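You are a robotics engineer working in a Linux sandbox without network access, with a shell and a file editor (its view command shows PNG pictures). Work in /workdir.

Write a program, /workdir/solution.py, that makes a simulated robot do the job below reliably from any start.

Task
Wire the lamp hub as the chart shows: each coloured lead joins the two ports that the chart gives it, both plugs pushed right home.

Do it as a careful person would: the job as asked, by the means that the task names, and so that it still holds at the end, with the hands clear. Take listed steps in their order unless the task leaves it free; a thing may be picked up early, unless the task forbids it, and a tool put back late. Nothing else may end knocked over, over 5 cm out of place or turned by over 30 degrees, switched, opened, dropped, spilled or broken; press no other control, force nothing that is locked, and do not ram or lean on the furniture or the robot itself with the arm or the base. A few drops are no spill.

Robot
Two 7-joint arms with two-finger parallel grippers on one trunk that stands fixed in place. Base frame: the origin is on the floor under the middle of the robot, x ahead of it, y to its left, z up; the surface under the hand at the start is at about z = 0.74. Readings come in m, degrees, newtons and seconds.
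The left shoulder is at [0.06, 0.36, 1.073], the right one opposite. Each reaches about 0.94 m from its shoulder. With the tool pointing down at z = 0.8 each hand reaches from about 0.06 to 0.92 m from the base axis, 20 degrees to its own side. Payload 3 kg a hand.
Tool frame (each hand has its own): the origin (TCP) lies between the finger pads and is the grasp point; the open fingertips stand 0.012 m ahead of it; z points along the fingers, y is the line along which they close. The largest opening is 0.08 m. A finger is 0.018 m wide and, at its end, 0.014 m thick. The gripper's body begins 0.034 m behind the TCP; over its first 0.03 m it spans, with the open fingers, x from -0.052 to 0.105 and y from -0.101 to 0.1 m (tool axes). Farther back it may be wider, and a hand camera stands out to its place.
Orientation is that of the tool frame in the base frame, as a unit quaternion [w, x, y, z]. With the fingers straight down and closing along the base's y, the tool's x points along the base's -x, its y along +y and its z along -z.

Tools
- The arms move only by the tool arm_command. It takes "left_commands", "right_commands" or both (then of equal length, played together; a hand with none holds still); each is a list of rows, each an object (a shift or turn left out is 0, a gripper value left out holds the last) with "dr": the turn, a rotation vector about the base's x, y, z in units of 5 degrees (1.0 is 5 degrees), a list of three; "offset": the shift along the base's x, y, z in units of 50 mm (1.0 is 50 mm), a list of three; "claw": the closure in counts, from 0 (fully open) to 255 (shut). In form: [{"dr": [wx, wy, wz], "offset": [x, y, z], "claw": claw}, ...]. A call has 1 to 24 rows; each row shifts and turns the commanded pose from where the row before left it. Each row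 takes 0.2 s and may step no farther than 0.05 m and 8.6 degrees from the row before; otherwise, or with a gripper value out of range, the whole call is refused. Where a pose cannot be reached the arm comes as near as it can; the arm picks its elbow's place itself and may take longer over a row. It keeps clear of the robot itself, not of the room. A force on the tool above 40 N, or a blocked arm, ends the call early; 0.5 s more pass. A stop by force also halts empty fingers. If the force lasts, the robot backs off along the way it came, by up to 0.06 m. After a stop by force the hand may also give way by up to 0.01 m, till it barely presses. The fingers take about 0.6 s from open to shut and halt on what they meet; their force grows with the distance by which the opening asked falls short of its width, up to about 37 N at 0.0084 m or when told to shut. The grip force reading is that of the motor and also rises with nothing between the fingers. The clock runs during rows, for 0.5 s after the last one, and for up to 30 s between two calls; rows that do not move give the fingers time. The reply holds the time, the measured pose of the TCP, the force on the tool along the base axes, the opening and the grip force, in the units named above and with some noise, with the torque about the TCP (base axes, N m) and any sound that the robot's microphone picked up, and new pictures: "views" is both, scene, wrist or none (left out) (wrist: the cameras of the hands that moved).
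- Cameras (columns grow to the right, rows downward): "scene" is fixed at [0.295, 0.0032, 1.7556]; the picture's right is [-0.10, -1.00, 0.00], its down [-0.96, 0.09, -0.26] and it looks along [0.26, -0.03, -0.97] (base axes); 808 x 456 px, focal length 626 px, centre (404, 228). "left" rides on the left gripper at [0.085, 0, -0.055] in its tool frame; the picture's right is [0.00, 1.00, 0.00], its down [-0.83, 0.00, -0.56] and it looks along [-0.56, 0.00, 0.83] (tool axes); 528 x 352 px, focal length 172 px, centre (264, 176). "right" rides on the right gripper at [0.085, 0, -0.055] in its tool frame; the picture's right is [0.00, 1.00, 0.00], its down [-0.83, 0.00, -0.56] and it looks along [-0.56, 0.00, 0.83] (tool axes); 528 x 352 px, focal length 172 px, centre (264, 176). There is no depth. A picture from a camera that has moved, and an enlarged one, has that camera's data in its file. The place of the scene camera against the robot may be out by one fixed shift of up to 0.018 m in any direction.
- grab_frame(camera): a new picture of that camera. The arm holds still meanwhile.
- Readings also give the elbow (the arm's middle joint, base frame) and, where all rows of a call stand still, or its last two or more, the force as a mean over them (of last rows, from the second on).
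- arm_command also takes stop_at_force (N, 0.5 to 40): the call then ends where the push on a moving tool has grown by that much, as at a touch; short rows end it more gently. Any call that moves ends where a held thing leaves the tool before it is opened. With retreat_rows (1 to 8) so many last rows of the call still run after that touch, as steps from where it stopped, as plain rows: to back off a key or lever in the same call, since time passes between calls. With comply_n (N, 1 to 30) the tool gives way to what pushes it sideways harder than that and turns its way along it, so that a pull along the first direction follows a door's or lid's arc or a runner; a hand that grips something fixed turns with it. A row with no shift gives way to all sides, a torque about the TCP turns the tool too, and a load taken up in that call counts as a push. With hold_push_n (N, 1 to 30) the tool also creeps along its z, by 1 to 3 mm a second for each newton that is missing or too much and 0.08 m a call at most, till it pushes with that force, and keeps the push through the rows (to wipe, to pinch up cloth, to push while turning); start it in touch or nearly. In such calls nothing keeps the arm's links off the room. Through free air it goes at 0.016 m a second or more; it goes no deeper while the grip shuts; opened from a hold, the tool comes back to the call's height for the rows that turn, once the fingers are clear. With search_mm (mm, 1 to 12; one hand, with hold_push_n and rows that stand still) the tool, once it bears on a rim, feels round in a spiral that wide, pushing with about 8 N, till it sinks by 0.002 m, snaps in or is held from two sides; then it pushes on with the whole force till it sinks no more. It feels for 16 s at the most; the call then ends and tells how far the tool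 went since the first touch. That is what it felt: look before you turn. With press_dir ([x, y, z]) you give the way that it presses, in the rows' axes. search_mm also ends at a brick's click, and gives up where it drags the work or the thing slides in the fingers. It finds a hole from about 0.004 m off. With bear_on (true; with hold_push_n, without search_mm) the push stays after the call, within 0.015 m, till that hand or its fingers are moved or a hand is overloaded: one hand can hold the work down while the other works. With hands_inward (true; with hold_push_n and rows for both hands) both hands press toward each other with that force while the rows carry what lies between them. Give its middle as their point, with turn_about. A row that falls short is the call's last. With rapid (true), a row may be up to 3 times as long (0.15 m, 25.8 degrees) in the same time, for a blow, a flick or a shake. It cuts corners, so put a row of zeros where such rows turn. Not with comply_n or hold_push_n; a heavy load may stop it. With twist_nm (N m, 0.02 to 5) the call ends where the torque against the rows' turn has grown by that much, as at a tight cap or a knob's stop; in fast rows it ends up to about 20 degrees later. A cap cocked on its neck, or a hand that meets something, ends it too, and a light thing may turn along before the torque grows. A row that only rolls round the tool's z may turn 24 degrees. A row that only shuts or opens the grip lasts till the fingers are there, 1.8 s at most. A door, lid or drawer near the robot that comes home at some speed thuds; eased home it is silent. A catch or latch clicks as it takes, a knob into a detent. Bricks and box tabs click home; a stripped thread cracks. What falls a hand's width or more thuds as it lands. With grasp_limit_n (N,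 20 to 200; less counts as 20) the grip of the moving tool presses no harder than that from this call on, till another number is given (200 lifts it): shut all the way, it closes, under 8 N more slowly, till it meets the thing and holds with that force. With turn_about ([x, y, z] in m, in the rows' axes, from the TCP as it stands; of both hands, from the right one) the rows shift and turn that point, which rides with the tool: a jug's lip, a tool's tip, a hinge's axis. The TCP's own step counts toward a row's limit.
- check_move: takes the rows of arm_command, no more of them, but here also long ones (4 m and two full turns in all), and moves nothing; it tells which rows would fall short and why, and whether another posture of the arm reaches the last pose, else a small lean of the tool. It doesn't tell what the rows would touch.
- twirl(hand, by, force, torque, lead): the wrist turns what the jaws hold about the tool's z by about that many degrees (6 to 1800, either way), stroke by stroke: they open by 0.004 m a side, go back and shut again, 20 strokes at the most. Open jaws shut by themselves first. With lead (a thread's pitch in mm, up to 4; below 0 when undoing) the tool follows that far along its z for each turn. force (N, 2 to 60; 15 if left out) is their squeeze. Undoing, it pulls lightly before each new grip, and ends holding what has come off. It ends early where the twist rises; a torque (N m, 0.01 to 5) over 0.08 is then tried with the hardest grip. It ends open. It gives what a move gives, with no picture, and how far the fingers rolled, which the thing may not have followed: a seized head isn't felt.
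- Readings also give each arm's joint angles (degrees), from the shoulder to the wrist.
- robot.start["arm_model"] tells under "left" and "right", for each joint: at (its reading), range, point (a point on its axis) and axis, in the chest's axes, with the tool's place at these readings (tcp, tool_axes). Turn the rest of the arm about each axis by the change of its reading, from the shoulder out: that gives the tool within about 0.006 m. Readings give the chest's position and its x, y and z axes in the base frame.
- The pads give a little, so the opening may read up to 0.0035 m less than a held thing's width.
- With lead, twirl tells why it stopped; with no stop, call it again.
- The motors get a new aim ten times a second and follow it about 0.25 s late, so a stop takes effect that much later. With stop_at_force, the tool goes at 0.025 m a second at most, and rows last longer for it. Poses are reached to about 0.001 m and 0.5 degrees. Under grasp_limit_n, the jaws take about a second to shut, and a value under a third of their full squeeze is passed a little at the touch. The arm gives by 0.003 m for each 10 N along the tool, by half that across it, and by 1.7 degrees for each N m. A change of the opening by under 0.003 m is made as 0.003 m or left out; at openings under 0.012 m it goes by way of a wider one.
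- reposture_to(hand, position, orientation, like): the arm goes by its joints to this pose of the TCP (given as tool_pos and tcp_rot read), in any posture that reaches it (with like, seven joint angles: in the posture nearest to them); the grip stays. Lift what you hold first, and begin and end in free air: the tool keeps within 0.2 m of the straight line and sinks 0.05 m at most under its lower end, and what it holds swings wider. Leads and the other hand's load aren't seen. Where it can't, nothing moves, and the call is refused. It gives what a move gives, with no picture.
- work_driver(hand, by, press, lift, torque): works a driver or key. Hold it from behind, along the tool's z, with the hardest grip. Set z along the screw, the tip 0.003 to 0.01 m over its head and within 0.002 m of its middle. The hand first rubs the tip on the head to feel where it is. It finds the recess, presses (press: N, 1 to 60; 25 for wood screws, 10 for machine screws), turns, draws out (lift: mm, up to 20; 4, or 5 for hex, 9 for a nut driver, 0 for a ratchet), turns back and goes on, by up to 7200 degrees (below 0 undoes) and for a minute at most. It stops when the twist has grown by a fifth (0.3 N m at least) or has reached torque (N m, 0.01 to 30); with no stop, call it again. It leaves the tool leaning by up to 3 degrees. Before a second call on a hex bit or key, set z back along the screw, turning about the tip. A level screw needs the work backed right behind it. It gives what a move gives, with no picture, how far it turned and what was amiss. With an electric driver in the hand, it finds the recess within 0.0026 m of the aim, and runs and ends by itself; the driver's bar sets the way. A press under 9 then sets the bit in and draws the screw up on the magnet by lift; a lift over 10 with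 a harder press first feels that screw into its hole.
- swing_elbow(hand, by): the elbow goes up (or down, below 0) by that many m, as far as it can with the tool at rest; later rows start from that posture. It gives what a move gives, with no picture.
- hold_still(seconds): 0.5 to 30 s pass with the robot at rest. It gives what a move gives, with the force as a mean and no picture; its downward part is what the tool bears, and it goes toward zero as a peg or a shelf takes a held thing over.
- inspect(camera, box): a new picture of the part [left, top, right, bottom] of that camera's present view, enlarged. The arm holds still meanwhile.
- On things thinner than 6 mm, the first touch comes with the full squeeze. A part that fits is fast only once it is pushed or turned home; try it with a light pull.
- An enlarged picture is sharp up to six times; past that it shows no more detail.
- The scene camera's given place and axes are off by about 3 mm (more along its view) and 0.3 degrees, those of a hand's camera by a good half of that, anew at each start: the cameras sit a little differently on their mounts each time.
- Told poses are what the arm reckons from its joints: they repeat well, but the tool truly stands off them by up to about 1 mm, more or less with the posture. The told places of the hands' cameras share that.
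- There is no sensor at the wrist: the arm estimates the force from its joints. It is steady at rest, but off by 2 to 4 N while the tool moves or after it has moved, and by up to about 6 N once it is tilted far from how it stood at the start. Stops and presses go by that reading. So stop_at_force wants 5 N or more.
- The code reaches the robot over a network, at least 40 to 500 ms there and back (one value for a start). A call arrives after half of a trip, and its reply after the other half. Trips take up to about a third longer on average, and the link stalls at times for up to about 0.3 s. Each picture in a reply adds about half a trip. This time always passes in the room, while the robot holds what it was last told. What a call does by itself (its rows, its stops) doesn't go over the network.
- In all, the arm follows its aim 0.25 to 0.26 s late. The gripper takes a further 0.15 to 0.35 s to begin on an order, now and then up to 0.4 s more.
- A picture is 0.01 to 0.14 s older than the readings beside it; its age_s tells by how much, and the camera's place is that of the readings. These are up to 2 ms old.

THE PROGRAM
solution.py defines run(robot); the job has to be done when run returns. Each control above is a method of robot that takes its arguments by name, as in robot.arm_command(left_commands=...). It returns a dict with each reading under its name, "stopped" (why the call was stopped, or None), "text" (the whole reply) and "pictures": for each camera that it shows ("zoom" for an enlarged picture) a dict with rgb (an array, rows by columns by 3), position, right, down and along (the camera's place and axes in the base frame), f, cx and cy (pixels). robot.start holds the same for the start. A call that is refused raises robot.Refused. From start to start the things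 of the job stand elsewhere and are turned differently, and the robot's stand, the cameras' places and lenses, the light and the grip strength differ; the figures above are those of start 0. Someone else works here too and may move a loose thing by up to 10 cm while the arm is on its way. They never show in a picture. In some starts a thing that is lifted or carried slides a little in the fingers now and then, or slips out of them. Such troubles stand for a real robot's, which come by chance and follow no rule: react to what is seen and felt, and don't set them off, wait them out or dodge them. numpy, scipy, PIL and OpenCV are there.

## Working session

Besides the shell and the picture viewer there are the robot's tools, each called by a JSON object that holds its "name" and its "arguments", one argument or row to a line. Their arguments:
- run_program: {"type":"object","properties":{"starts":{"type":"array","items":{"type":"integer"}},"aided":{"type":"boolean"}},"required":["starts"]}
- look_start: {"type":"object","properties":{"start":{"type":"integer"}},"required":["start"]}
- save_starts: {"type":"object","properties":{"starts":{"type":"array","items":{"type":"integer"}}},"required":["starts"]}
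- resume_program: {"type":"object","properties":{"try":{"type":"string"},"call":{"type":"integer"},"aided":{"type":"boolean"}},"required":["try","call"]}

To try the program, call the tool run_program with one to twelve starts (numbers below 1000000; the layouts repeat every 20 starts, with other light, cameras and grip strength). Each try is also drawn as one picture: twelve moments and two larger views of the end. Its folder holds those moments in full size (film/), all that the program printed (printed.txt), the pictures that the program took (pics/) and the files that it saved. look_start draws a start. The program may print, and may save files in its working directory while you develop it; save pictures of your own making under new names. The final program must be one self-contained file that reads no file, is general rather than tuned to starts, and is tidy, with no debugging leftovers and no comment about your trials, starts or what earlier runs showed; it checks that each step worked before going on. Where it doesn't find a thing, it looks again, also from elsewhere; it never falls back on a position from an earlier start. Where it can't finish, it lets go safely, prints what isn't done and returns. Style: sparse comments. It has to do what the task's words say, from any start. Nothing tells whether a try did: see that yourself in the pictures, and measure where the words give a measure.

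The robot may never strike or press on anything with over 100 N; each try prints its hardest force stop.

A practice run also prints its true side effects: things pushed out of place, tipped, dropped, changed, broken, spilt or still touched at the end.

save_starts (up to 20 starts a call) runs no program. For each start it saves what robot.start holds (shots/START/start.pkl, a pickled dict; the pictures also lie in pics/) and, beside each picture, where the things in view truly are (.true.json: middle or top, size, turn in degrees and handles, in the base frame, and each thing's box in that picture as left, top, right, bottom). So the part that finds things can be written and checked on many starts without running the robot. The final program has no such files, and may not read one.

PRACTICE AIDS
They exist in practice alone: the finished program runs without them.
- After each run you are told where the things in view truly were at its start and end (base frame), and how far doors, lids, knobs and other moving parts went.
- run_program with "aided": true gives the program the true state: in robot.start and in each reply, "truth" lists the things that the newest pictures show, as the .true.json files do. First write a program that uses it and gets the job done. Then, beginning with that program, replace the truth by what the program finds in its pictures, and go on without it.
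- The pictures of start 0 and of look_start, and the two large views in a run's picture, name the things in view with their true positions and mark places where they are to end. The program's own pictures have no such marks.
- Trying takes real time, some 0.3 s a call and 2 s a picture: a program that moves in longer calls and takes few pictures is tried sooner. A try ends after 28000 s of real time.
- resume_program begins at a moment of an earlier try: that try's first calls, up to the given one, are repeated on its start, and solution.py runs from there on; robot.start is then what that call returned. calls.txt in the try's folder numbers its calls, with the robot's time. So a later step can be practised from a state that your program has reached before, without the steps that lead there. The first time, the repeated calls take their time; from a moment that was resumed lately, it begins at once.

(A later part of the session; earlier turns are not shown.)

```bash
cd /workdir && cat src/2_arms.py src/3_plan.py
```

```text
# The hand. BODY holds the lowest corners of its housing, in the tool frame.
TIP, FINGER_WIDTH, FINGER_THICKNESS, FINGER_FLARE, WIDEST = 0.012, 0.018, 0.014, 0.012, 0.08
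BODY = np.array([[x, y, -0.034] for x in (-0.021, 0.021) for y in (-0.095, 0.095)]
                + [[0.0, y, -0.034] for y in (-0.102, 0.102)] + [[-0.052, y, -0.043] for y in (-0.012, 0.012)])


class Setback(Exception):
    """A step did not work out."""


def hand_turn(yaw=0.0, pitch=0.0):
    """Fingers down with the camera behind them; pitch swings the fingers forward."""
    return Rotation.from_euler('yz', [180.0 - pitch, yaw], degrees=True)


class Arm:
    """One arm, with the pose that it was last told and what has been learnt about its camera."""

    def __init__(self, robot, side):
        self.robot, self.side, self.sign = robot, side, 1 if side == 'left' else -1
        self.shoulder = np.array([0.06, 0.36 * self.sign, 0.0])
        self.reply, self.sounds = robot.start, ''
        self.aim, self.turn = self.position, self.rotation
        self.bearing = False
        self.camera = View(robot.start['pictures'][side])
        self.mount = self.to_tool(self.camera.eye), self.rotation.inv().apply(self.camera.axes)
        self.grey = np.ones(3)
        self.ports = None
        self.floor = None
        self.seen_floor = None
        self.seen_middle = None

    @property
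    def position(self):
        return np.array(self.reply[self.side + '_tool_pos'], float)

    @property
    def rotation(self):
        return Rotation.from_quat(np.roll(self.reply[self.side + '_tcp_rot'], -1))

    @property
    def force(self):
        return np.array(self.reply[self.side + '_contact_force'], float)

    @property
    def width(self):
        return float(self.reply[self.side + '_width'])

    def rest(self):
        """Take the pose where the hand is for the pose it was told."""
        self.aim, self.turn = self.position, self.rotation

    def to_tool(self, points):
        return (points - self.position) @ self.rotation.as_matrix()

    def to_base(self, points):
        return self.position + points @ self.rotation.as_matrix().T

    def strain(self, points):
        """Zero where the downward hand works with ease, rising toward the ends of its reach."""
        radius = np.linalg.norm((points - self.shoulder)[..., :2], axis=-1)
        cost = np.maximum(0.42 - radius, 0) / 0.04 + np.maximum(radius - 0.76, 0) / 0.015
        return np.where((radius > 0.28) & (radius < 0.81), cost, np.inf)

    def yaw_range(self, point):
        bearing = angles(point * [1, 1, 0] - self.shoulder)[0]
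        return (bearing - 140, bearing + 105) if self.sign > 0 else (bearing - 105, bearing + 140)

    def within_reach(self, point):
        out = (point - self.shoulder) * [1, 1, 0]
        return point - unit(out) * max(np.linalg.norm(out) - 0.79, 0.0)

    def send(self, rows, **options):
        for first in range(0, len(rows), 24):
            self.reply = self.robot.arm_command(**{self.side + '_commands': rows[first:first + 24]}, **options)
            self.sounds += ' '.join(line for line in self.reply['text'].splitlines() if 'heard' in line)
            log_move(self, options)  #D
            if self.reply['stopped']:
                self.rest()
                return False
        return True

    def go(self, *stops, turn=None, step=0.04, opening=None, **options):
        """Move through the stops, turning on the way to the last. False if the call was cut short."""
        rows, start, turn = [], self.aim, self.turn if turn is None else turn
        for k, stop in enumerate(stops):
            spin = (turn * self.turn.inv()).as_rotvec(degrees=True) * (k == len(stops) - 1)
            count = int(max(np.linalg.norm(stop - start) / step, np.linalg.norm(spin) / 7.0)) + 1
            rows += [{'offset': ((stop - start) / count / 0.05).tolist(), 'dr': (spin / count / 5).tolist()}] * count
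            start = stop
        if opening is not None:
            rows[0] = {**rows[0], 'claw': round(255 * (1 - opening / WIDEST))}
        self.aim, self.turn = start, turn
        return self.send(rows, **options)

    def reach(self, *stops, turn=None, **options):
        """Like go, but see that the hand gets there."""
        turn = self.turn if turn is None else turn
        for path in (stops, stops[-1:]):
            if not self.go(*path, turn=turn, **options):
                raise Setback(f'the {self.side} hand was stopped: {self.reply["stopped"]}')
            if np.linalg.norm(self.position - self.aim) < 0.004 and (self.rotation * turn.inv()).magnitude() < 0.05:
                return
            self.rest()
        raise Setback(f'the {self.side} hand fell short')

    def grip(self, opening):
        self.send([{'claw': round(255 * (1 - opening / WIDEST))}])

    def look(self, points):
        """A picture enlarged on these points."""
        self.camera.eye, self.camera.axes = self.to_base(self.mount[0]), self.rotation.apply(self.mount[1])
        pixels, size = self.camera.project(points), np.array(self.camera.hidden.shape[::-1])
        low, high = np.clip(pixels.min(0), 0, size - 40), np.clip(pixels.max(0), 40, size)
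        box = [int(v) for v in np.r_[low, np.maximum(high, low + 40)]]
        return View(self.robot.inspect(camera=self.side, box=box)['pictures']['zoom'])

    def hide_fingers(self, view):
        for sign in (-1, 1):
            across = sign * (self.width / 2 + np.array([-0.001, FINGER_THICKNESS + 0.002]))
            view.hide(self.to_base(np.r_[grid([-0.01, 0.01], across, [TIP + 0.001, -0.01]),
                                         grid([-0.015, 0.015], [across[0], sign * 0.07], [-0.034])]))


class Hub:
    """The row of ports. A place on the board is u to the left of its middle and d in front of it."""

    def __init__(self, ports):
        self.origin = ports.mean(0) * [1, 1, 0]
        self.left = unit((ports[0] - ports[-1]) * [1, 1, 0])
        self.into = np.cross(self.left, UP)
        self.yaw = angles(self.into)[0]
        self.ports, self.places = ports, self.u(ports)

    def u(self, points):
        return (points - self.origin) @ self.left

    def d(self, points):
        return (self.origin - points) @ self.into

    def point(self, u, d, z):
        return self.points([u], [d], [z])[0]

    def points(self, us, ds, zs):
        return self.origin + grid(us, ds, zs) @ np.array([self.left, -self.into, UP])


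@dataclass
class Grasp:
    """A way to take a lead's end: by its 'cord', by its 'barrel', or 'firm', which is fit for pushing it in."""
    position: np.ndarray
    yaw: float
    pitch: float
    opening: float
    kind: str


@dataclass
class Load:
    """A plug in the hand: its barrel's middle and its direction, in the tool frame."""
    colour: str
    middle: np.ndarray
    axis: np.ndarray
    kind: str

    def pose(self, arm):
        return np.r_[arm.to_base(self.middle), angles(arm.rotation.apply(self.axis))]

    def hand_pose(self, middle, yaw):
        """Where the hand has to be for the plug to lie level there."""
        twist, tilt = angles(hand_turn().apply(self.axis))
        turn = hand_turn(yaw - twist, -tilt if self.kind == 'firm' else 0.0)
        return middle - turn.apply(self.middle), turn


BOX_HEIGHT = 0.067
LONGEST_SPAN = 0.33


def excess(value, scale):
    return (np.maximum(value, 0) / scale) ** 2


def wiring_order(hub, takes, plugs):
    """The leads in the order in which those already wired cover the rest least."""
    ports = {colour: hub.places[[c == colour for c in takes]] for colour in plugs}
    cover = dict.fromkeys(itertools.permutations(plugs, 2), 0.0)
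    for over, under in cover:
        for pose, goal in zip(plugs[under], ports[under]):
            u = hub.u(pose[:3])
            inside = np.clip(1 + min(ports[over][0] - u, u - ports[over][1]) / 0.03, 0, 1)
            cover[over, under] += inside * (0.3 + abs(goal - u))
    return min(itertools.permutations(plugs), key=lambda order: sum(map(cover.get, itertools.combinations(order, 2))))


class Room:
    """What it costs to lay a plug down at each place on the board: most near other leads."""

    def __init__(self, hub, views, floor, ignored=None):
        us, ds = np.arange(hub.places[-1] - 0.1, hub.places[0] + 0.1, 0.002), np.arange(0.07, 0.29, 0.002)
        points = hub.points(us, ds, [floor + 0.003]).reshape(len(us), len(ds), 3)
        labels = np.array([view.label_at(points) for view in views])
        taken = ((labels >= 0) & (labels != ignored)).any(0) | (labels == HIDDEN).all(0)
        clearance = ndimage.distance_transform_edt(~taken) * 0.002
        cost = excess(0.034 - clearance, 0.009) + excess(ds - 0.13, 0.08)
        inner = np.s_[20:-20, 24:-24]
        self.points, self.cost = points[inner], cost[inner]

    def best(self, extra_cost):
        return self.points[np.unravel_index((self.cost + extra_cost(self.points)).argmin(), self.cost.shape)]

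    def spots(self):
        """The best place in each strip from the hub to the front, and its cost."""
        strips = [np.s_[first:first + 15] for first in range(0, len(self.cost), 15)]
        best = [np.unravel_index(self.cost[strip].argmin(), self.cost[strip].shape) for strip in strips]
        return (np.array([self.points[strip][at] for strip, at in zip(strips, best)]),
                np.array([self.cost[strip][at] for strip, at in zip(strips, best)]))


def holding_costs(hub, helper, port):
    """For the box top over each port: how ill it serves the helper to hold the hub while that port is plugged."""
    apart = (hub.places - hub.places[port]) * helper.sign
    return np.where(apart > 0.245, apart / 0.3 + helper.strain(hub.ports - 0.04 * hub.into), np.inf)


def rank_moves(hub, arms, ends, ports, loose, room):
    """Every next move for one lead as (cost, end, arm, target), cheapest first.

    End 0 is the left one. A target is a free spot, or None for that end's port. The ends are walked
    along the board in turn, never past each other and never so far apart that the cord pulls."""
    spots, spot_costs = room.spots()
    nodes = [np.r_[[end], spots, [hub.ports[port] - BARREL / 2 * hub.into]] for end, port in zip(ends, ports)]
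    steps = []
    for points, port, free in zip(nodes, ports, loose):
        strain = np.array([arm.strain(points) for arm in arms])
        arrival = [np.r_[np.inf, spot_costs, min(holding_costs(hub, helper, port).min() - 0.8, 6)] for helper in arms[::-1]]
        way = np.linalg.norm(points[:, None] - points, axis=-1)
        step = 1 + way + strain[:, :, None] + (strain + arrival)[:, None, :]
        step[:, :, :-1] += np.where(way[:, :-1] < 0.04, np.inf, 0)
        step[:, -1] = np.inf
        step[:, 0] += 0 if free else np.inf
        steps.append(step)

    span = np.linalg.norm((nodes[0][:, None] - nodes[1])[..., :2], axis=-1)
    ahead = hub.u(nodes[0])[:, None] - hub.u(nodes[1])
    margin = np.r_[0.0, [0.025] * len(spots), 0.0]
    pulls = []
    for moved, (spans, leads) in enumerate([(span, ahead), (span.T, ahead.T)]):
        lying = np.r_[[loose[1 - moved]], [True] * len(spots), [False]]
        weight = np.where(hub.d(nodes[1 - moved]) < 0.1, 1.5, 0.7)
        pulls.append(lying * (weight * excess(spans - 0.15, 0.15) + excess(0.09 - spans, 0.03) + 5.0 * (leads < 0.015 + margin))
                     + excess(spans + margin / 2 - LONGEST_SPAN, 0.008))

    rest = np.full(span.shape, np.inf)
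    rest[-1 if loose[0] else 0, -1 if loose[1] else 0] = 0
    for _ in range(10):
        rest = np.minimum(rest, (steps[0].min(0)[:, :, None] + (pulls[0] + rest)[None]).min(1))
        rest = np.minimum(rest, (steps[1].min(0)[:, :, None] + (pulls[1] + rest.T)[None]).min(1).T)
    moves = [(steps[end][k, 0, j] + pulls[end][j, 0] + (rest.T if end else rest)[j, 0], end, arm, target)
             for end in (0, 1) for k, arm in enumerate(arms) for j, target in enumerate([*spots, None], 1)]
    return sorted((move for move in moves if np.isfinite(move[0])), key=lambda move: move[0])


def clears_boxes(hub, position, turn, floor):
    corners = position + turn.apply(BODY)
    low = corners[:, 2] < floor + BOX_HEIGHT + 0.003
    return hub.d(position) > 0.03 and (hub.d(corners[low]) > 0.004).all()


def crowding(hub, points, tip, yaw, pitch, opening):
    """How badly the fingers run into these points on their way down to tip.

    They come down shut and open just above their goal, so a cord that hangs higher is pushed
    aside, as far as it can bend that near to its port."""
    offsets = points - tip
    rise = offsets[:, 2]
    along, across = offsets @ heading(yaw), np.abs(offsets @ heading(yaw + 90))
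    along = np.maximum(along, -along - np.maximum(rise, 0) * np.tan(np.radians(pitch)))
    spread = opening / 2 + FINGER_FLARE * np.clip(rise / 0.036, 0, 1)
    spread -= (rise > 0.017) * np.clip(1.3 * (hub.d(points) - BARREL - RELIEF), 0, spread)
    inside = np.minimum(FINGER_WIDTH / 2 - along, FINGER_THICKNESS + spread - across)
    return 5 * (np.clip(inside[rise > -0.004] / 0.003 + 0.9, 0, 1) ** 2).sum()


def choose_grasp(hub, arm, plug, points, own, failed):
    """The grasp that keeps the fingers clearest of the other leads, seen as points; own marks this lead's."""
    axis, cord = heading(plug[3], plug[4]), follow_cord(plug, points[own])
    spine = np.array([plug[:3] + s * axis for s in np.arange(-BARREL / 2 - RELIEF - 0.006, BARREL / 2, 0.002)]
                     + [place for place, _ in cord])
    tip = plug[:3] + (BARREL + PIN) / 2 * axis
    mine = own & (np.linalg.norm((points[:, None] - spine)[..., :2], axis=-1).min(1) < RADIUS + 0.003)
    points = points[~mine & (np.linalg.norm(points - tip, axis=1) > PIN / 2)]

    holds = [(plug[:3] + s * axis, plug[3], RADIUS, cost)
             for s, cost in ((-0.002, 0), (0.001, 1), (-0.005, 0.5), (-0.008, 3), (-0.011, 9))]
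    holds += [(place, angles(ahead)[0], 0.002, 28 + k) for k, (place, ahead) in enumerate(cord[:-1]) if k > 0]
    gaps = [0.005] if arm.seen_middle is None else [0.005, 0.0025]
    best, lowest = None, np.inf
    for (centre, yaw, radius, cost), twist, flip, lean in itertools.product(
            holds, (0, 8, -8, 15, -15, 22, -22, 35, -35), (0, 180), (0, 15)):
        straight = not flip and abs(twist) < 25 and abs(plug[4]) < 20
        kind = 'cord' if radius < RADIUS else 'firm' if straight else 'barrel'
        yaw, pitch = wrap(yaw + twist + flip), lean + (kind == 'firm') * np.clip(plug[4], 0, 15)
        turn = hand_turn(yaw, pitch)
        fingers = turn.apply(UP)
        height = max(centre[2] - arm.seen_floor - 0.007, 0.0007 + FINGER_WIDTH / 2 * np.sin(np.radians(pitch)))
        tip = centre + fingers * (arm.seen_floor + height - centre[2]) / fingers[2]
        position = tip - TIP * fingers + (arm.floor - arm.seen_floor) * UP
        cost += 6 * (twist / 22) ** 2 + lean / 5 + 20 * (kind == 'barrel') + 3 * bool(flip)
        cost += sum(30 for other in failed if np.linalg.norm(other - position) < 0.012)
        low, high = arm.yaw_range(position)
        if cost > lowest or not low < yaw < high or not clears_boxes(hub, position, turn, arm.floor):
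            continue
        half = (radius + FINGER_WIDTH / 2 * np.sin(np.radians(abs(twist)))) / np.cos(np.radians(twist))
        lowest_edge = tip - FINGER_WIDTH / 2 * np.sin(np.radians(pitch)) * UP
        for left, right in itertools.product(gaps, repeat=2):
            shift, opening = (left - right) / 2 * heading(yaw + 90), 2 * half + left + right
            total = cost + (0.01 - left - right) / 0.002 + crowding(hub, points, lowest_edge + shift, yaw, pitch, opening)
            if total < lowest:
                best, lowest = Grasp(position + shift, yaw, pitch, opening, kind), total
    log('grasp', best, 'cost %.1f' % lowest, 'cord', len(cord), 'd %.3f' % hub.d(plug[:3]))  #D
    if best is None:
        raise Setback('there is no room to take a plug')
    return best
```

```bash
cd /workdir && cat src/1_vision.py
```

```text
"""Wire the lamp hub: read the chart, find ports and plugs with the hand cameras, push each plug home."""
import itertools
from collections import Counter
from dataclasses import dataclass

import cv2
import numpy as np
from scipy import ndimage
from scipy.optimize import least_squares
from scipy.signal import find_peaks
from scipy.spatial.transform import Rotation

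# Hue in degrees and least saturation of each lead, after balancing on the grey mat.
HUES = {'red': (1, 0.38), 'orange': (19, 0.50), 'yellow': (47, 0.53),
        'green': (131, 0.28), 'blue': (225, 0.35), 'purple': (272, 0.30)}
COLOURS = list(HUES) + ['white']
BARE, HIDDEN = -1, -2

# The plug: pin, barrel and strain relief, then the cord.
PIN, BARREL, RELIEF = 0.014, 0.0276, 0.010
RADIUS = 0.0055
UP = np.array([0.0, 0.0, 1.0])


def unit(v):
    return v / np.maximum(np.linalg.norm(v, axis=-1, keepdims=True), 1e-12)


def wrap(degrees):
    return (degrees + 180.0) % 360.0 - 180.0


def heading(yaw, pitch=0.0):
    yaw, pitch = np.broadcast_arrays(np.radians(yaw), np.radians(pitch))
    return np.stack([np.cos(yaw) * np.cos(pitch), np.sin(yaw) * np.cos(pitch), np.sin(pitch)], -1)


def angles(direction):
    x, y, z = unit(direction)
    return np.degrees(np.arctan2(y, x)), np.degrees(np.arcsin(z))


def grid(*axes):
    return np.stack(np.meshgrid(*axes, indexing='ij'), -1).reshape(-1, len(axes))


def disc(radius):
    size = 2 * max(1, int(round(radius))) + 1
    return cv2.getStructuringElement(cv2.MORPH_ELLIPSE, (size, size))


class View:
    """A picture with its camera, and the lead colour of each pixel."""

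    def __init__(self, picture):
        self.picture = picture  #D
        self.rgb = picture['rgb'].astype(np.float32)
        self.eye = np.array(picture['position'], float)
        self.axes = np.array([picture['right'], picture['down'], picture['along']], float)
        self.focal = float(picture['f'])
        self.centre = np.array([picture['cx'], picture['cy']], float) - 0.5
        self.hidden = np.zeros(self.rgb.shape[:2], np.uint8)
        self.balanced = self.labels = None
        self.shows = lambda points: True

    def depth(self, points):
        return np.maximum((points - self.eye) @ self.axes[2], 1e-3)

    def project(self, points):
        return self.centre + self.focal * ((points - self.eye) @ self.axes[:2].T) / self.depth(points)[..., None]

    def rays(self, pixels):
        return unit((np.asarray(pixels) - self.centre) / self.focal @ self.axes[:2] + self.axes[2])

    def on_level(self, pixels, height):
        rays = self.rays(pixels)
        return self.eye + rays * ((height - self.eye[2]) / np.minimum(rays[..., 2:], -1e-3))

    def hide(self, corners):
        """Mark what a convex body covers."""
        corners = corners[self.depth(corners) > 0.005]
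        if len(corners) > 2:
            outline = cv2.convexHull(np.clip(self.project(corners), -3e4, 3e4).round().astype(np.int32))
            cv2.fillConvexPoly(self.hidden, outline, 1)

    def classify(self, grey, distance):
        """Label the pixels; distance is about how far the leads are from the camera."""
        self.balanced = cv2.GaussianBlur(self.rgb, (0, 0), 0.7) / (255.0 * np.float32(grey))
        hue, saturation, value = cv2.split(cv2.cvtColor(self.balanced, cv2.COLOR_RGB2HSV))
        gaps = np.stack([np.abs(wrap(hue - h)) for h, _ in HUES.values()])
        nearest = gaps.argmin(0)
        floor = np.array([s for _, s in HUES.values()])[nearest]
        vivid = (saturation > floor) & (gaps.min(0) < 22) & (saturation * value > 0.05)
        labels = np.where(vivid, nearest, BARE).astype(np.int8)

        # White is told from the mat by being warmer, and brighter than its surroundings in every channel.
        per_mm = self.focal / distance / 1000
        level = self.balanced.min(2)
        plain = (labels == BARE) & (self.hidden == 0)
        if plain.any():
            near = ndimage.distance_transform_edt(~plain, return_distances=False, return_indices=True)
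            scale = min(1.0, 0.5 / per_mm)
            small = cv2.resize(level[tuple(near)], None, fx=scale, fy=scale, interpolation=cv2.INTER_AREA)
            ground = cv2.medianBlur(np.clip(small * 230, 0, 255).astype(np.uint8), 2 * int(25 * per_mm * scale) + 1)
            ground = cv2.resize(ground.astype(np.float32) / 230, level.shape[::-1])
            soft = cv2.GaussianBlur(self.balanced, (0, 0), 1.0)
            warm = soft[..., 0] > 1.035 * soft[..., 2]
            white = plain & warm & (level > 1.15 * ground + 0.01) & (saturation < 0.3)
            white = cv2.morphologyEx(white.astype(np.uint8), cv2.MORPH_OPEN, np.ones((2, 2), np.uint8), anchor=(0, 0))
            labels[white > 0] = COLOURS.index('white')
        if per_mm > 2:
            for k in np.unique(labels[labels >= 0]):
                filled = cv2.morphologyEx((labels == k).astype(np.uint8), cv2.MORPH_CLOSE, disc(0.7 * per_mm))
                labels[(filled > 0) & (labels == BARE)] = k
        labels[self.hidden > 0] = HIDDEN
        self.labels = labels
        return self

    def lookup(self, image, pixels, outside):
        at = np.round(pixels).astype(int)
        rows, columns = image.shape
        inside = (at[..., 0] >= 0) & (at[..., 0] < columns) & (at[..., 1] >= 0) & (at[..., 1] < rows)
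        return np.where(inside, image[np.clip(at[..., 1], 0, rows - 1), np.clip(at[..., 0], 0, columns - 1)], outside)

    def label_at(self, points):
        return self.lookup(self.labels, self.project(points), HIDDEN)

    def strength(self, colour):
        """An image that steps down where a thing of this colour ends."""
        if colour == 'white':
            return self.balanced.mean(2)
        pure = cv2.cvtColor(np.float32([[[HUES[colour][0], 1, 1]]]), cv2.COLOR_HSV2RGB)[0, 0]
        return self.balanced @ unit(pure - pure.mean())


def mat_grey(view, level):
    """The colour cast of the mat, taken from the plain pixels beside the leads."""
    view.classify(np.ones(3), view.eye[2] - level)
    leads = np.isin(view.labels, [COLOURS.index(c) for c in ('red', 'green', 'orange', 'blue')]).astype(np.uint8)
    leads = cv2.morphologyEx(leads, cv2.MORPH_OPEN, np.ones((2, 2), np.uint8))
    beside = (cv2.dilate(leads, disc(14)) > cv2.dilate(leads, disc(4))) & (view.labels == BARE)
    beside &= view.rgb.mean(2) > 60
    if beside.sum() < 200:
        return None
    grey = np.median(view.rgb[beside] / view.rgb[beside].mean(1, keepdims=True), 0)
    return grey / grey[1]


# A plug's pose is x, y, z of its barrel's middle, then the yaw and pitch of its pin.

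def silhouette(poses, eye):
    """Points on the plug's outline as seen from eye, and the outward direction at each."""
    middle, axis = poses[..., None, :3], heading(poses[..., 3], poses[..., 4])[..., None, :]
    sight = unit(middle - eye)
    side = unit(np.cross(axis, sight))
    ahead = np.cross(sight, side)
    slant = np.sum(axis * sight, -1, keepdims=True)
    lift = np.cross(side, axis)
    lift = lift * np.where(np.sum(lift * ahead, -1, keepdims=True) < 0, -1.0, 1.0)

    half = BARREL / 2
    model = [(s, RADIUS, phi) for s in np.linspace(0.002 - half, half - 0.002, 6) for phi in (0, 180)]
    model += [(half - 0.0003, RADIUS - 0.0004, phi) for phi in (25, 42, 58, 74, 106, 122, 138, 155)]
    model += [(0.0003 - half, RADIUS - 0.00065, phi) for phi in (-18, -30, -150, -162)]
    model += [(-half - s, 0.004 - 0.00125 * s / RELIEF, phi) for s in (0.005, 0.007, 0.009) for phi in (0, 180)]
    s, r, phi = np.array(model).T[:, :, None]
    cos, sin = np.cos(np.radians(phi)), np.sin(np.radians(phi))
    points = middle + s * axis + r * (cos * side + sin * lift)
    return points, unit(cos * side * np.maximum(np.abs(slant), 0.15) + sin * ahead)


def agreement(views, colour, poses, margin):
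    """From 0 to 1: how well a plug at each pose explains the pictures."""
    own = COLOURS.index(colour)
    total, count = 0.0, 0.0
    for view in views:
        points, out = silhouette(poses, view.eye)
        inner, outer = view.label_at(points - margin * out), view.label_at(points + margin * out)
        seen = (inner != HIDDEN) & (outer != HIDDEN) & view.shows(points)
        total = total + (seen * ((inner == own) + 0.4 * ((inner >= 0) & (inner != own)) - (outer == own))).sum(-1)
        count = count + np.maximum(seen.sum(-1), 0.4 * seen.shape[-1])
    return total / count


def tail_sign(view, colour, poses):
    """From -1 to 1: whether the cord runs on behind each pose rather than ahead of it."""
    axis = heading(poses[:, 3])[:, None, None]
    steps = np.array([0.019, 0.022, 0.025, 0.028, 0.031])[:, None, None]
    across = np.linspace(-0.003, 0.003, 5)[:, None] * np.cross(UP, axis)
    behind, ahead = [(view.label_at(poses[:, None, None, :3] + sign * steps * axis + across)
                      == COLOURS.index(colour)).any(2).mean(1) for sign in (-1, 1)]
    return behind - ahead


def spot_plugs(view, colour, level):
    """Rough poses of this colour's plugs, taken to lie at that level, as (score, pose), best first."""
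    mask = (view.labels == COLOURS.index(colour)).astype(np.uint8)
    per_mm = view.focal / max(view.eye[2] - level, 0.05) / 1000
    thick = cv2.distanceTransform(cv2.morphologyEx(mask, cv2.MORPH_CLOSE, disc(0.8 * per_mm)), cv2.DIST_L2, 5)
    pixels = np.argwhere(thick > 1.2)[:, ::-1]
    if not len(pixels):
        return []
    points = view.on_level(pixels, level)
    scale = view.depth(points) / view.focal
    radius = thick[pixels[:, 1], pixels[:, 0]] * scale
    widest = cv2.dilate(thick, disc(6 * per_mm))[pixels[:, 1], pixels[:, 0]] * scale
    points = points[(radius > 0.003) & (widest < 0.0135) & (scale < 0.003)]
    points = np.unique(np.round(points[:, :2] / 0.002), axis=0)[:1500] * 0.002
    if not len(points):
        return []
    poses = np.array([[x, y, level, yaw, 0.0] for x, y in points for yaw in range(-180, 180, 12)])
    scores = 0.8 * agreement([view], colour, poses, 0.0025) + 0.2 * tail_sign(view, colour, poses)
    found = []
    while scores.max() > 0.45 and len(found) < 4:
        best = poses[scores.argmax()]
        near = best + grid(*[np.linspace(-0.002, 0.002, 5)] * 2, [0.0], np.linspace(-8, 8, 5), [0.0])
        fine = agreement([view], colour, near, 0.0025) + agreement([view], colour, near, 0.0015)
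        fine = 0.4 * fine + 0.2 * tail_sign(view, colour, near)
        found.append((fine.max(), near[fine > fine.max() - 0.015].mean(0)))
        offset = poses[:, :3] - best[:3]
        axis = heading(best[3])
        scores[(np.abs(offset @ axis) < 0.02) & (np.abs(offset @ np.cross(UP, axis)) < 0.008)] = 0
    return sorted(found, key=lambda item: -item[0])


def fit_plug(views, colour, pose, spread, expected=None):
    """Draw a rough pose onto the edges in the pictures; spread weighs how near it stays to expected.

    Returns the pose and the share of the outline that found its edge."""
    expected = pose if expected is None else expected
    own, spread = COLOURS.index(colour), np.asarray(spread, float)
    images = [view.strength(colour) for view in views]
    share = 0.0
    for reach in (0.003, 0.002, 0.0012, 0.0008):
        marks, usable = [], 0
        for view, image in zip(views, images):
            points, out = silhouette(pose, view.eye)
            scale = view.depth(pose[:3]) / view.focal
            at = view.project(points)
            normal = unit(view.project(points + 1e-4 * out) - at)
            steps = np.arange(-reach / scale - 1.5, reach / scale + 1.6, 0.5)
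            line = at[:, None] + steps[:, None] * normal[:, None]
            profile = ndimage.map_coordinates(image, [line[..., 1], line[..., 0]], order=1, mode='nearest')
            fall = -ndimage.gaussian_filter1d(profile, 1.5, axis=1, order=1, mode='nearest')
            best = fall.argmax(1)
            labels = view.lookup(view.labels, line, HIDDEN)
            clear = (labels != HIDDEN).all(1) & view.shows(points)
            usable += clear.sum()
            peak = fall.max(1)
            good = clear & (labels == own).any(1) & (best > 0) & (best < len(steps) - 1)
            if good.sum() > 3:
                good &= peak > 0.25 * np.median(peak[good])
                marks.append((view, good, normal[good], line[np.arange(len(best)), best][good], scale))

        def misfit(step):
            trial = pose + step * [0.001, 0.001, 0.001, 2.0, 2.0]
            parts = [np.sum((view.project(silhouette(trial, view.eye)[0][good]) - edge) * normal, 1) * scale / 0.0002
                     for view, good, normal, edge, scale in marks]
            return np.concatenate(parts + [(trial - expected) / spread])

        if not marks:
            return pose, 0.0
        result = least_squares(misfit, np.zeros(5), loss='cauchy', f_scale=max(1.0, reach / 0.0008), max_nfev=25)
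        pose = pose + result.x * [0.001, 0.001, 0.001, 2.0, 2.0]
        share = (np.abs(result.fun[:-5]) < 2.5).sum() / max(usable, 12)
    return pose, share


def triangulate_plug(views, colour, near, level):
    """The full pose of the plug that the views show nearest to that point, or None."""
    guesses = []
    for view in views:
        for _, seed in spot_plugs(view, colour, level):
            sight = seed[:3] - view.eye
            poses = np.array([np.r_[seed[:3] + sight * rise / sight[2] + slide * heading(seed[3]), seed[3] + turn, pitch]
                              for rise in np.arange(-0.004, 0.04, 0.002) for slide in (-0.003, 0.0, 0.003)
                              for turn in (0.0, 180.0) for pitch in range(-50, 51, 10)])
            scores = agreement(views, colour, poses, 0.002) + agreement(views, colour, poses, 0.001)
            best = poses[scores.argmax()]
            guesses.append((scores.max() - 20 * max(np.linalg.norm(best[:2] - near[:2]) - 0.012, 0), best))
    for _, guess in sorted(guesses, key=lambda item: -item[0])[:2]:
        pose, share = fit_plug(views, colour, guess, [0.01, 0.01, 0.01, 30, 30])
        if share > 0.45 and agreement(views, colour, pose, 0.0012) > 0.5:
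            pose[3] = wrap(pose[3])
            return pose
    return None


def carve(views, centre, floor, span=0.08):
    """The leads near centre, as the points that two of three views agree on, with a colour each."""
    side, heights = np.arange(-span, span, 0.0015), np.arange(-0.002, 0.048, 0.002)
    space = (grid(side, side, heights) + [centre[0], centre[1], floor]).reshape(-1, len(heights), 3)
    labels = np.sort([view.label_at(space) for view in views], 0)
    votes = (labels == labels[1]).sum(0) * (labels != BARE).all(0)
    points, colours = [], []
    for colour in range(len(COLOURS)):
        own = votes * (labels[1] == colour)
        best = (own == own.max(1, keepdims=True)) & (own >= 2)
        columns = np.flatnonzero(best.any(1))
        middle = (best[columns].cumsum(1) >= best[columns].sum(1, keepdims=True) / 2).argmax(1)
        points.append(space[columns, middle])
        colours += [colour] * len(columns)
    return np.concatenate(points), np.array(colours)


def follow_cord(plug, points):
    """Places along the cord behind a plug, each with the direction toward the plug."""
    ahead = heading(plug[3], plug[4])
    place, path = plug[:3] - (BARREL / 2 + RELIEF) * ahead, []
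    for _ in range(14):
        guess = place - 0.006 * ahead
        near = points[np.linalg.norm((points - guess) * [1, 1, 0.3], axis=1) < 0.0045]
        if len(near) >= 6:
            guess = guess + (near.mean(0) - guess) * [1, 1, 0.5]
            ahead = unit(ahead + unit(place - guess))
            path.append((guess, ahead))
        place = guess
    return path


def dark_spots(view):
    """Middles and widths, in pixels, of the small lone dark spots in a picture."""
    grey = cv2.GaussianBlur(view.rgb.mean(2), (0, 0), 0.8)
    dark = 1 - (grey + 1) / (cv2.morphologyEx(grey, cv2.MORPH_CLOSE, disc(view.focal / 40)) + 1)
    count, parts, stats, _ = cv2.connectedComponentsWithStats((dark > 0.2).astype(np.uint8))
    spots = []
    for k in range(1, count):
        left, top, width, height, area = stats[k]
        if not (5 < area and max(width, height) < view.focal / 18 and area > 0.5 * width * height):
            continue
        box = np.s_[max(top - 3, 0):top + height + 3, max(left - 3, 0):left + width + 3]
        peak = dark[box].max()
        if peak < 0.3 or view.hidden[box].any() or dark[box].shape != (height + 6, width + 6):
            continue
        weight = np.maximum(dark[box] - 0.4 * peak, 0) * (parts[box] == k)
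        if weight.any():
            row, column = ndimage.center_of_mass(weight)
            spots.append((left - 3 + column, top - 3 + row, (weight > 0).any(0).sum()))
    return np.array(spots).reshape(-1, 3)


def nearest_point(eyes, rays):
    across = np.eye(3) - rays[:, :, None] * rays[:, None, :]
    return np.linalg.solve(across.sum(0), np.einsum('nij,nj->i', across, eyes))


def find_holes(views, floor):
    """The port holes that several views agree on: dark spots of a pin's size in one level row."""
    spots = [dark_spots(view) for view in views]
    points = []
    for (a, view_a), (b, view_b) in itertools.combinations(enumerate(views), 2):
        for spot_a, spot_b in itertools.product(spots[a], spots[b]):
            rays = np.array([view_a.rays(spot_a[:2]), view_b.rays(spot_b[:2])])
            if rays[0] @ rays[1] > 0.985:
                continue
            point = nearest_point(np.array([view_a.eye, view_b.eye]), rays)
            if not floor + 0.018 < point[2] < floor + 0.08:
                continue
            seen = []
            for view, found in zip(views, spots):
                if len(found):
                    scale = view.depth(point) / view.focal
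                    miss = np.linalg.norm(found[:, :2] - view.project(point), axis=1) * scale
                    k = miss.argmin()
                    if miss[k] < 0.0011 and 0.0025 < found[k, 2] * scale < 0.0075:
                        seen.append((view.eye, view.rays(found[k, :2])))
            if len(seen) >= 2:
                points.append(np.r_[nearest_point(*map(np.array, zip(*seen))), len(seen)])
    kept = []
    for point in sorted(points, key=lambda p: -p[3]):
        if all(np.linalg.norm(point[:3] - other[:3]) > 0.004 for other in kept):
            kept.append(point)
    kept, row = np.array(kept).reshape(-1, 4), np.zeros((0, 4))
    for p, q in itertools.combinations(kept, 2):
        if np.linalg.norm(p[:2] - q[:2]) > 0.06 and abs(p[2] - q[2]) < 0.002:
            on_line = kept[np.linalg.norm(np.cross(kept[:, :3] - p[:3], unit(q[:3] - p[:3])), axis=1) < 0.002]
            if (on_line[:, 3] - 1).sum() > (row[:, 3] - 1).sum():
                row = on_line
    return row[np.argsort(-row[:, 1]), :3]


def read_chart(view, places):
    """The colour that each port takes, or None; places tells how far left each port is.

    The chart draws the ports to scale in one row, so a line along that row crosses each coloured
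    wire twice. The two ports left over take the white lead."""
    hue, saturation, value = cv2.split(cv2.cvtColor(view.balanced, cv2.COLOR_RGB2HSV))
    nearest = np.stack([np.abs(wrap(hue - h)) for h, _ in HUES.values()]).argmin(0)
    rows, columns = hue.shape
    across = np.arange(columns)
    choices = np.array(list(itertools.combinations(range(len(places)), 2 * len(HUES))))
    votes = Counter()
    for row, slope in itertools.product(range(rows), np.linspace(-0.06, 0.06, 7)):
        line = np.clip(np.round(row + slope * (across - columns / 2)).astype(int), 0, rows - 1), across
        peaks = find_peaks(ndimage.gaussian_filter1d(saturation[line], 1.0), height=0.25, prominence=0.17)[0]
        peaks = peaks[value[line][peaks] > 0.12]
        peaks = peaks[np.argsort(-view.rays(np.c_[peaks, line[0][peaks]])[:, 1])]
        colours = nearest[line][peaks]
        if sorted(colours) != sorted(2 * list(range(len(HUES)))):
            continue
        misses = []
        for u in places[choices]:
            terms = np.c_[np.ones(len(u)), peaks, -peaks * u]
            misses.append(np.abs(terms @ np.linalg.lstsq(terms, u, rcond=None)[0] - u).max())
        if min(misses) < 0.008:
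            takes = np.full(len(places), COLOURS.index('white'))
            takes[choices[np.argmin(misses)]] = colours
            votes[tuple(takes)] += 1
    if not votes or votes.most_common(1)[0][1] < max(3, 0.8 * sum(votes.values())):
        return None
    return [COLOURS[k] for k in votes.most_common(1)[0][0]]


def merged(holes, more):
    """Both lists of holes as one, from left to right."""
    fresh = np.linalg.norm(more[:, None] - holes, axis=-1).min(1, initial=1.0) > 0.012
    holes = np.r_[holes, more[fresh]]
    return holes[np.argsort(-holes[:, 1])]
```

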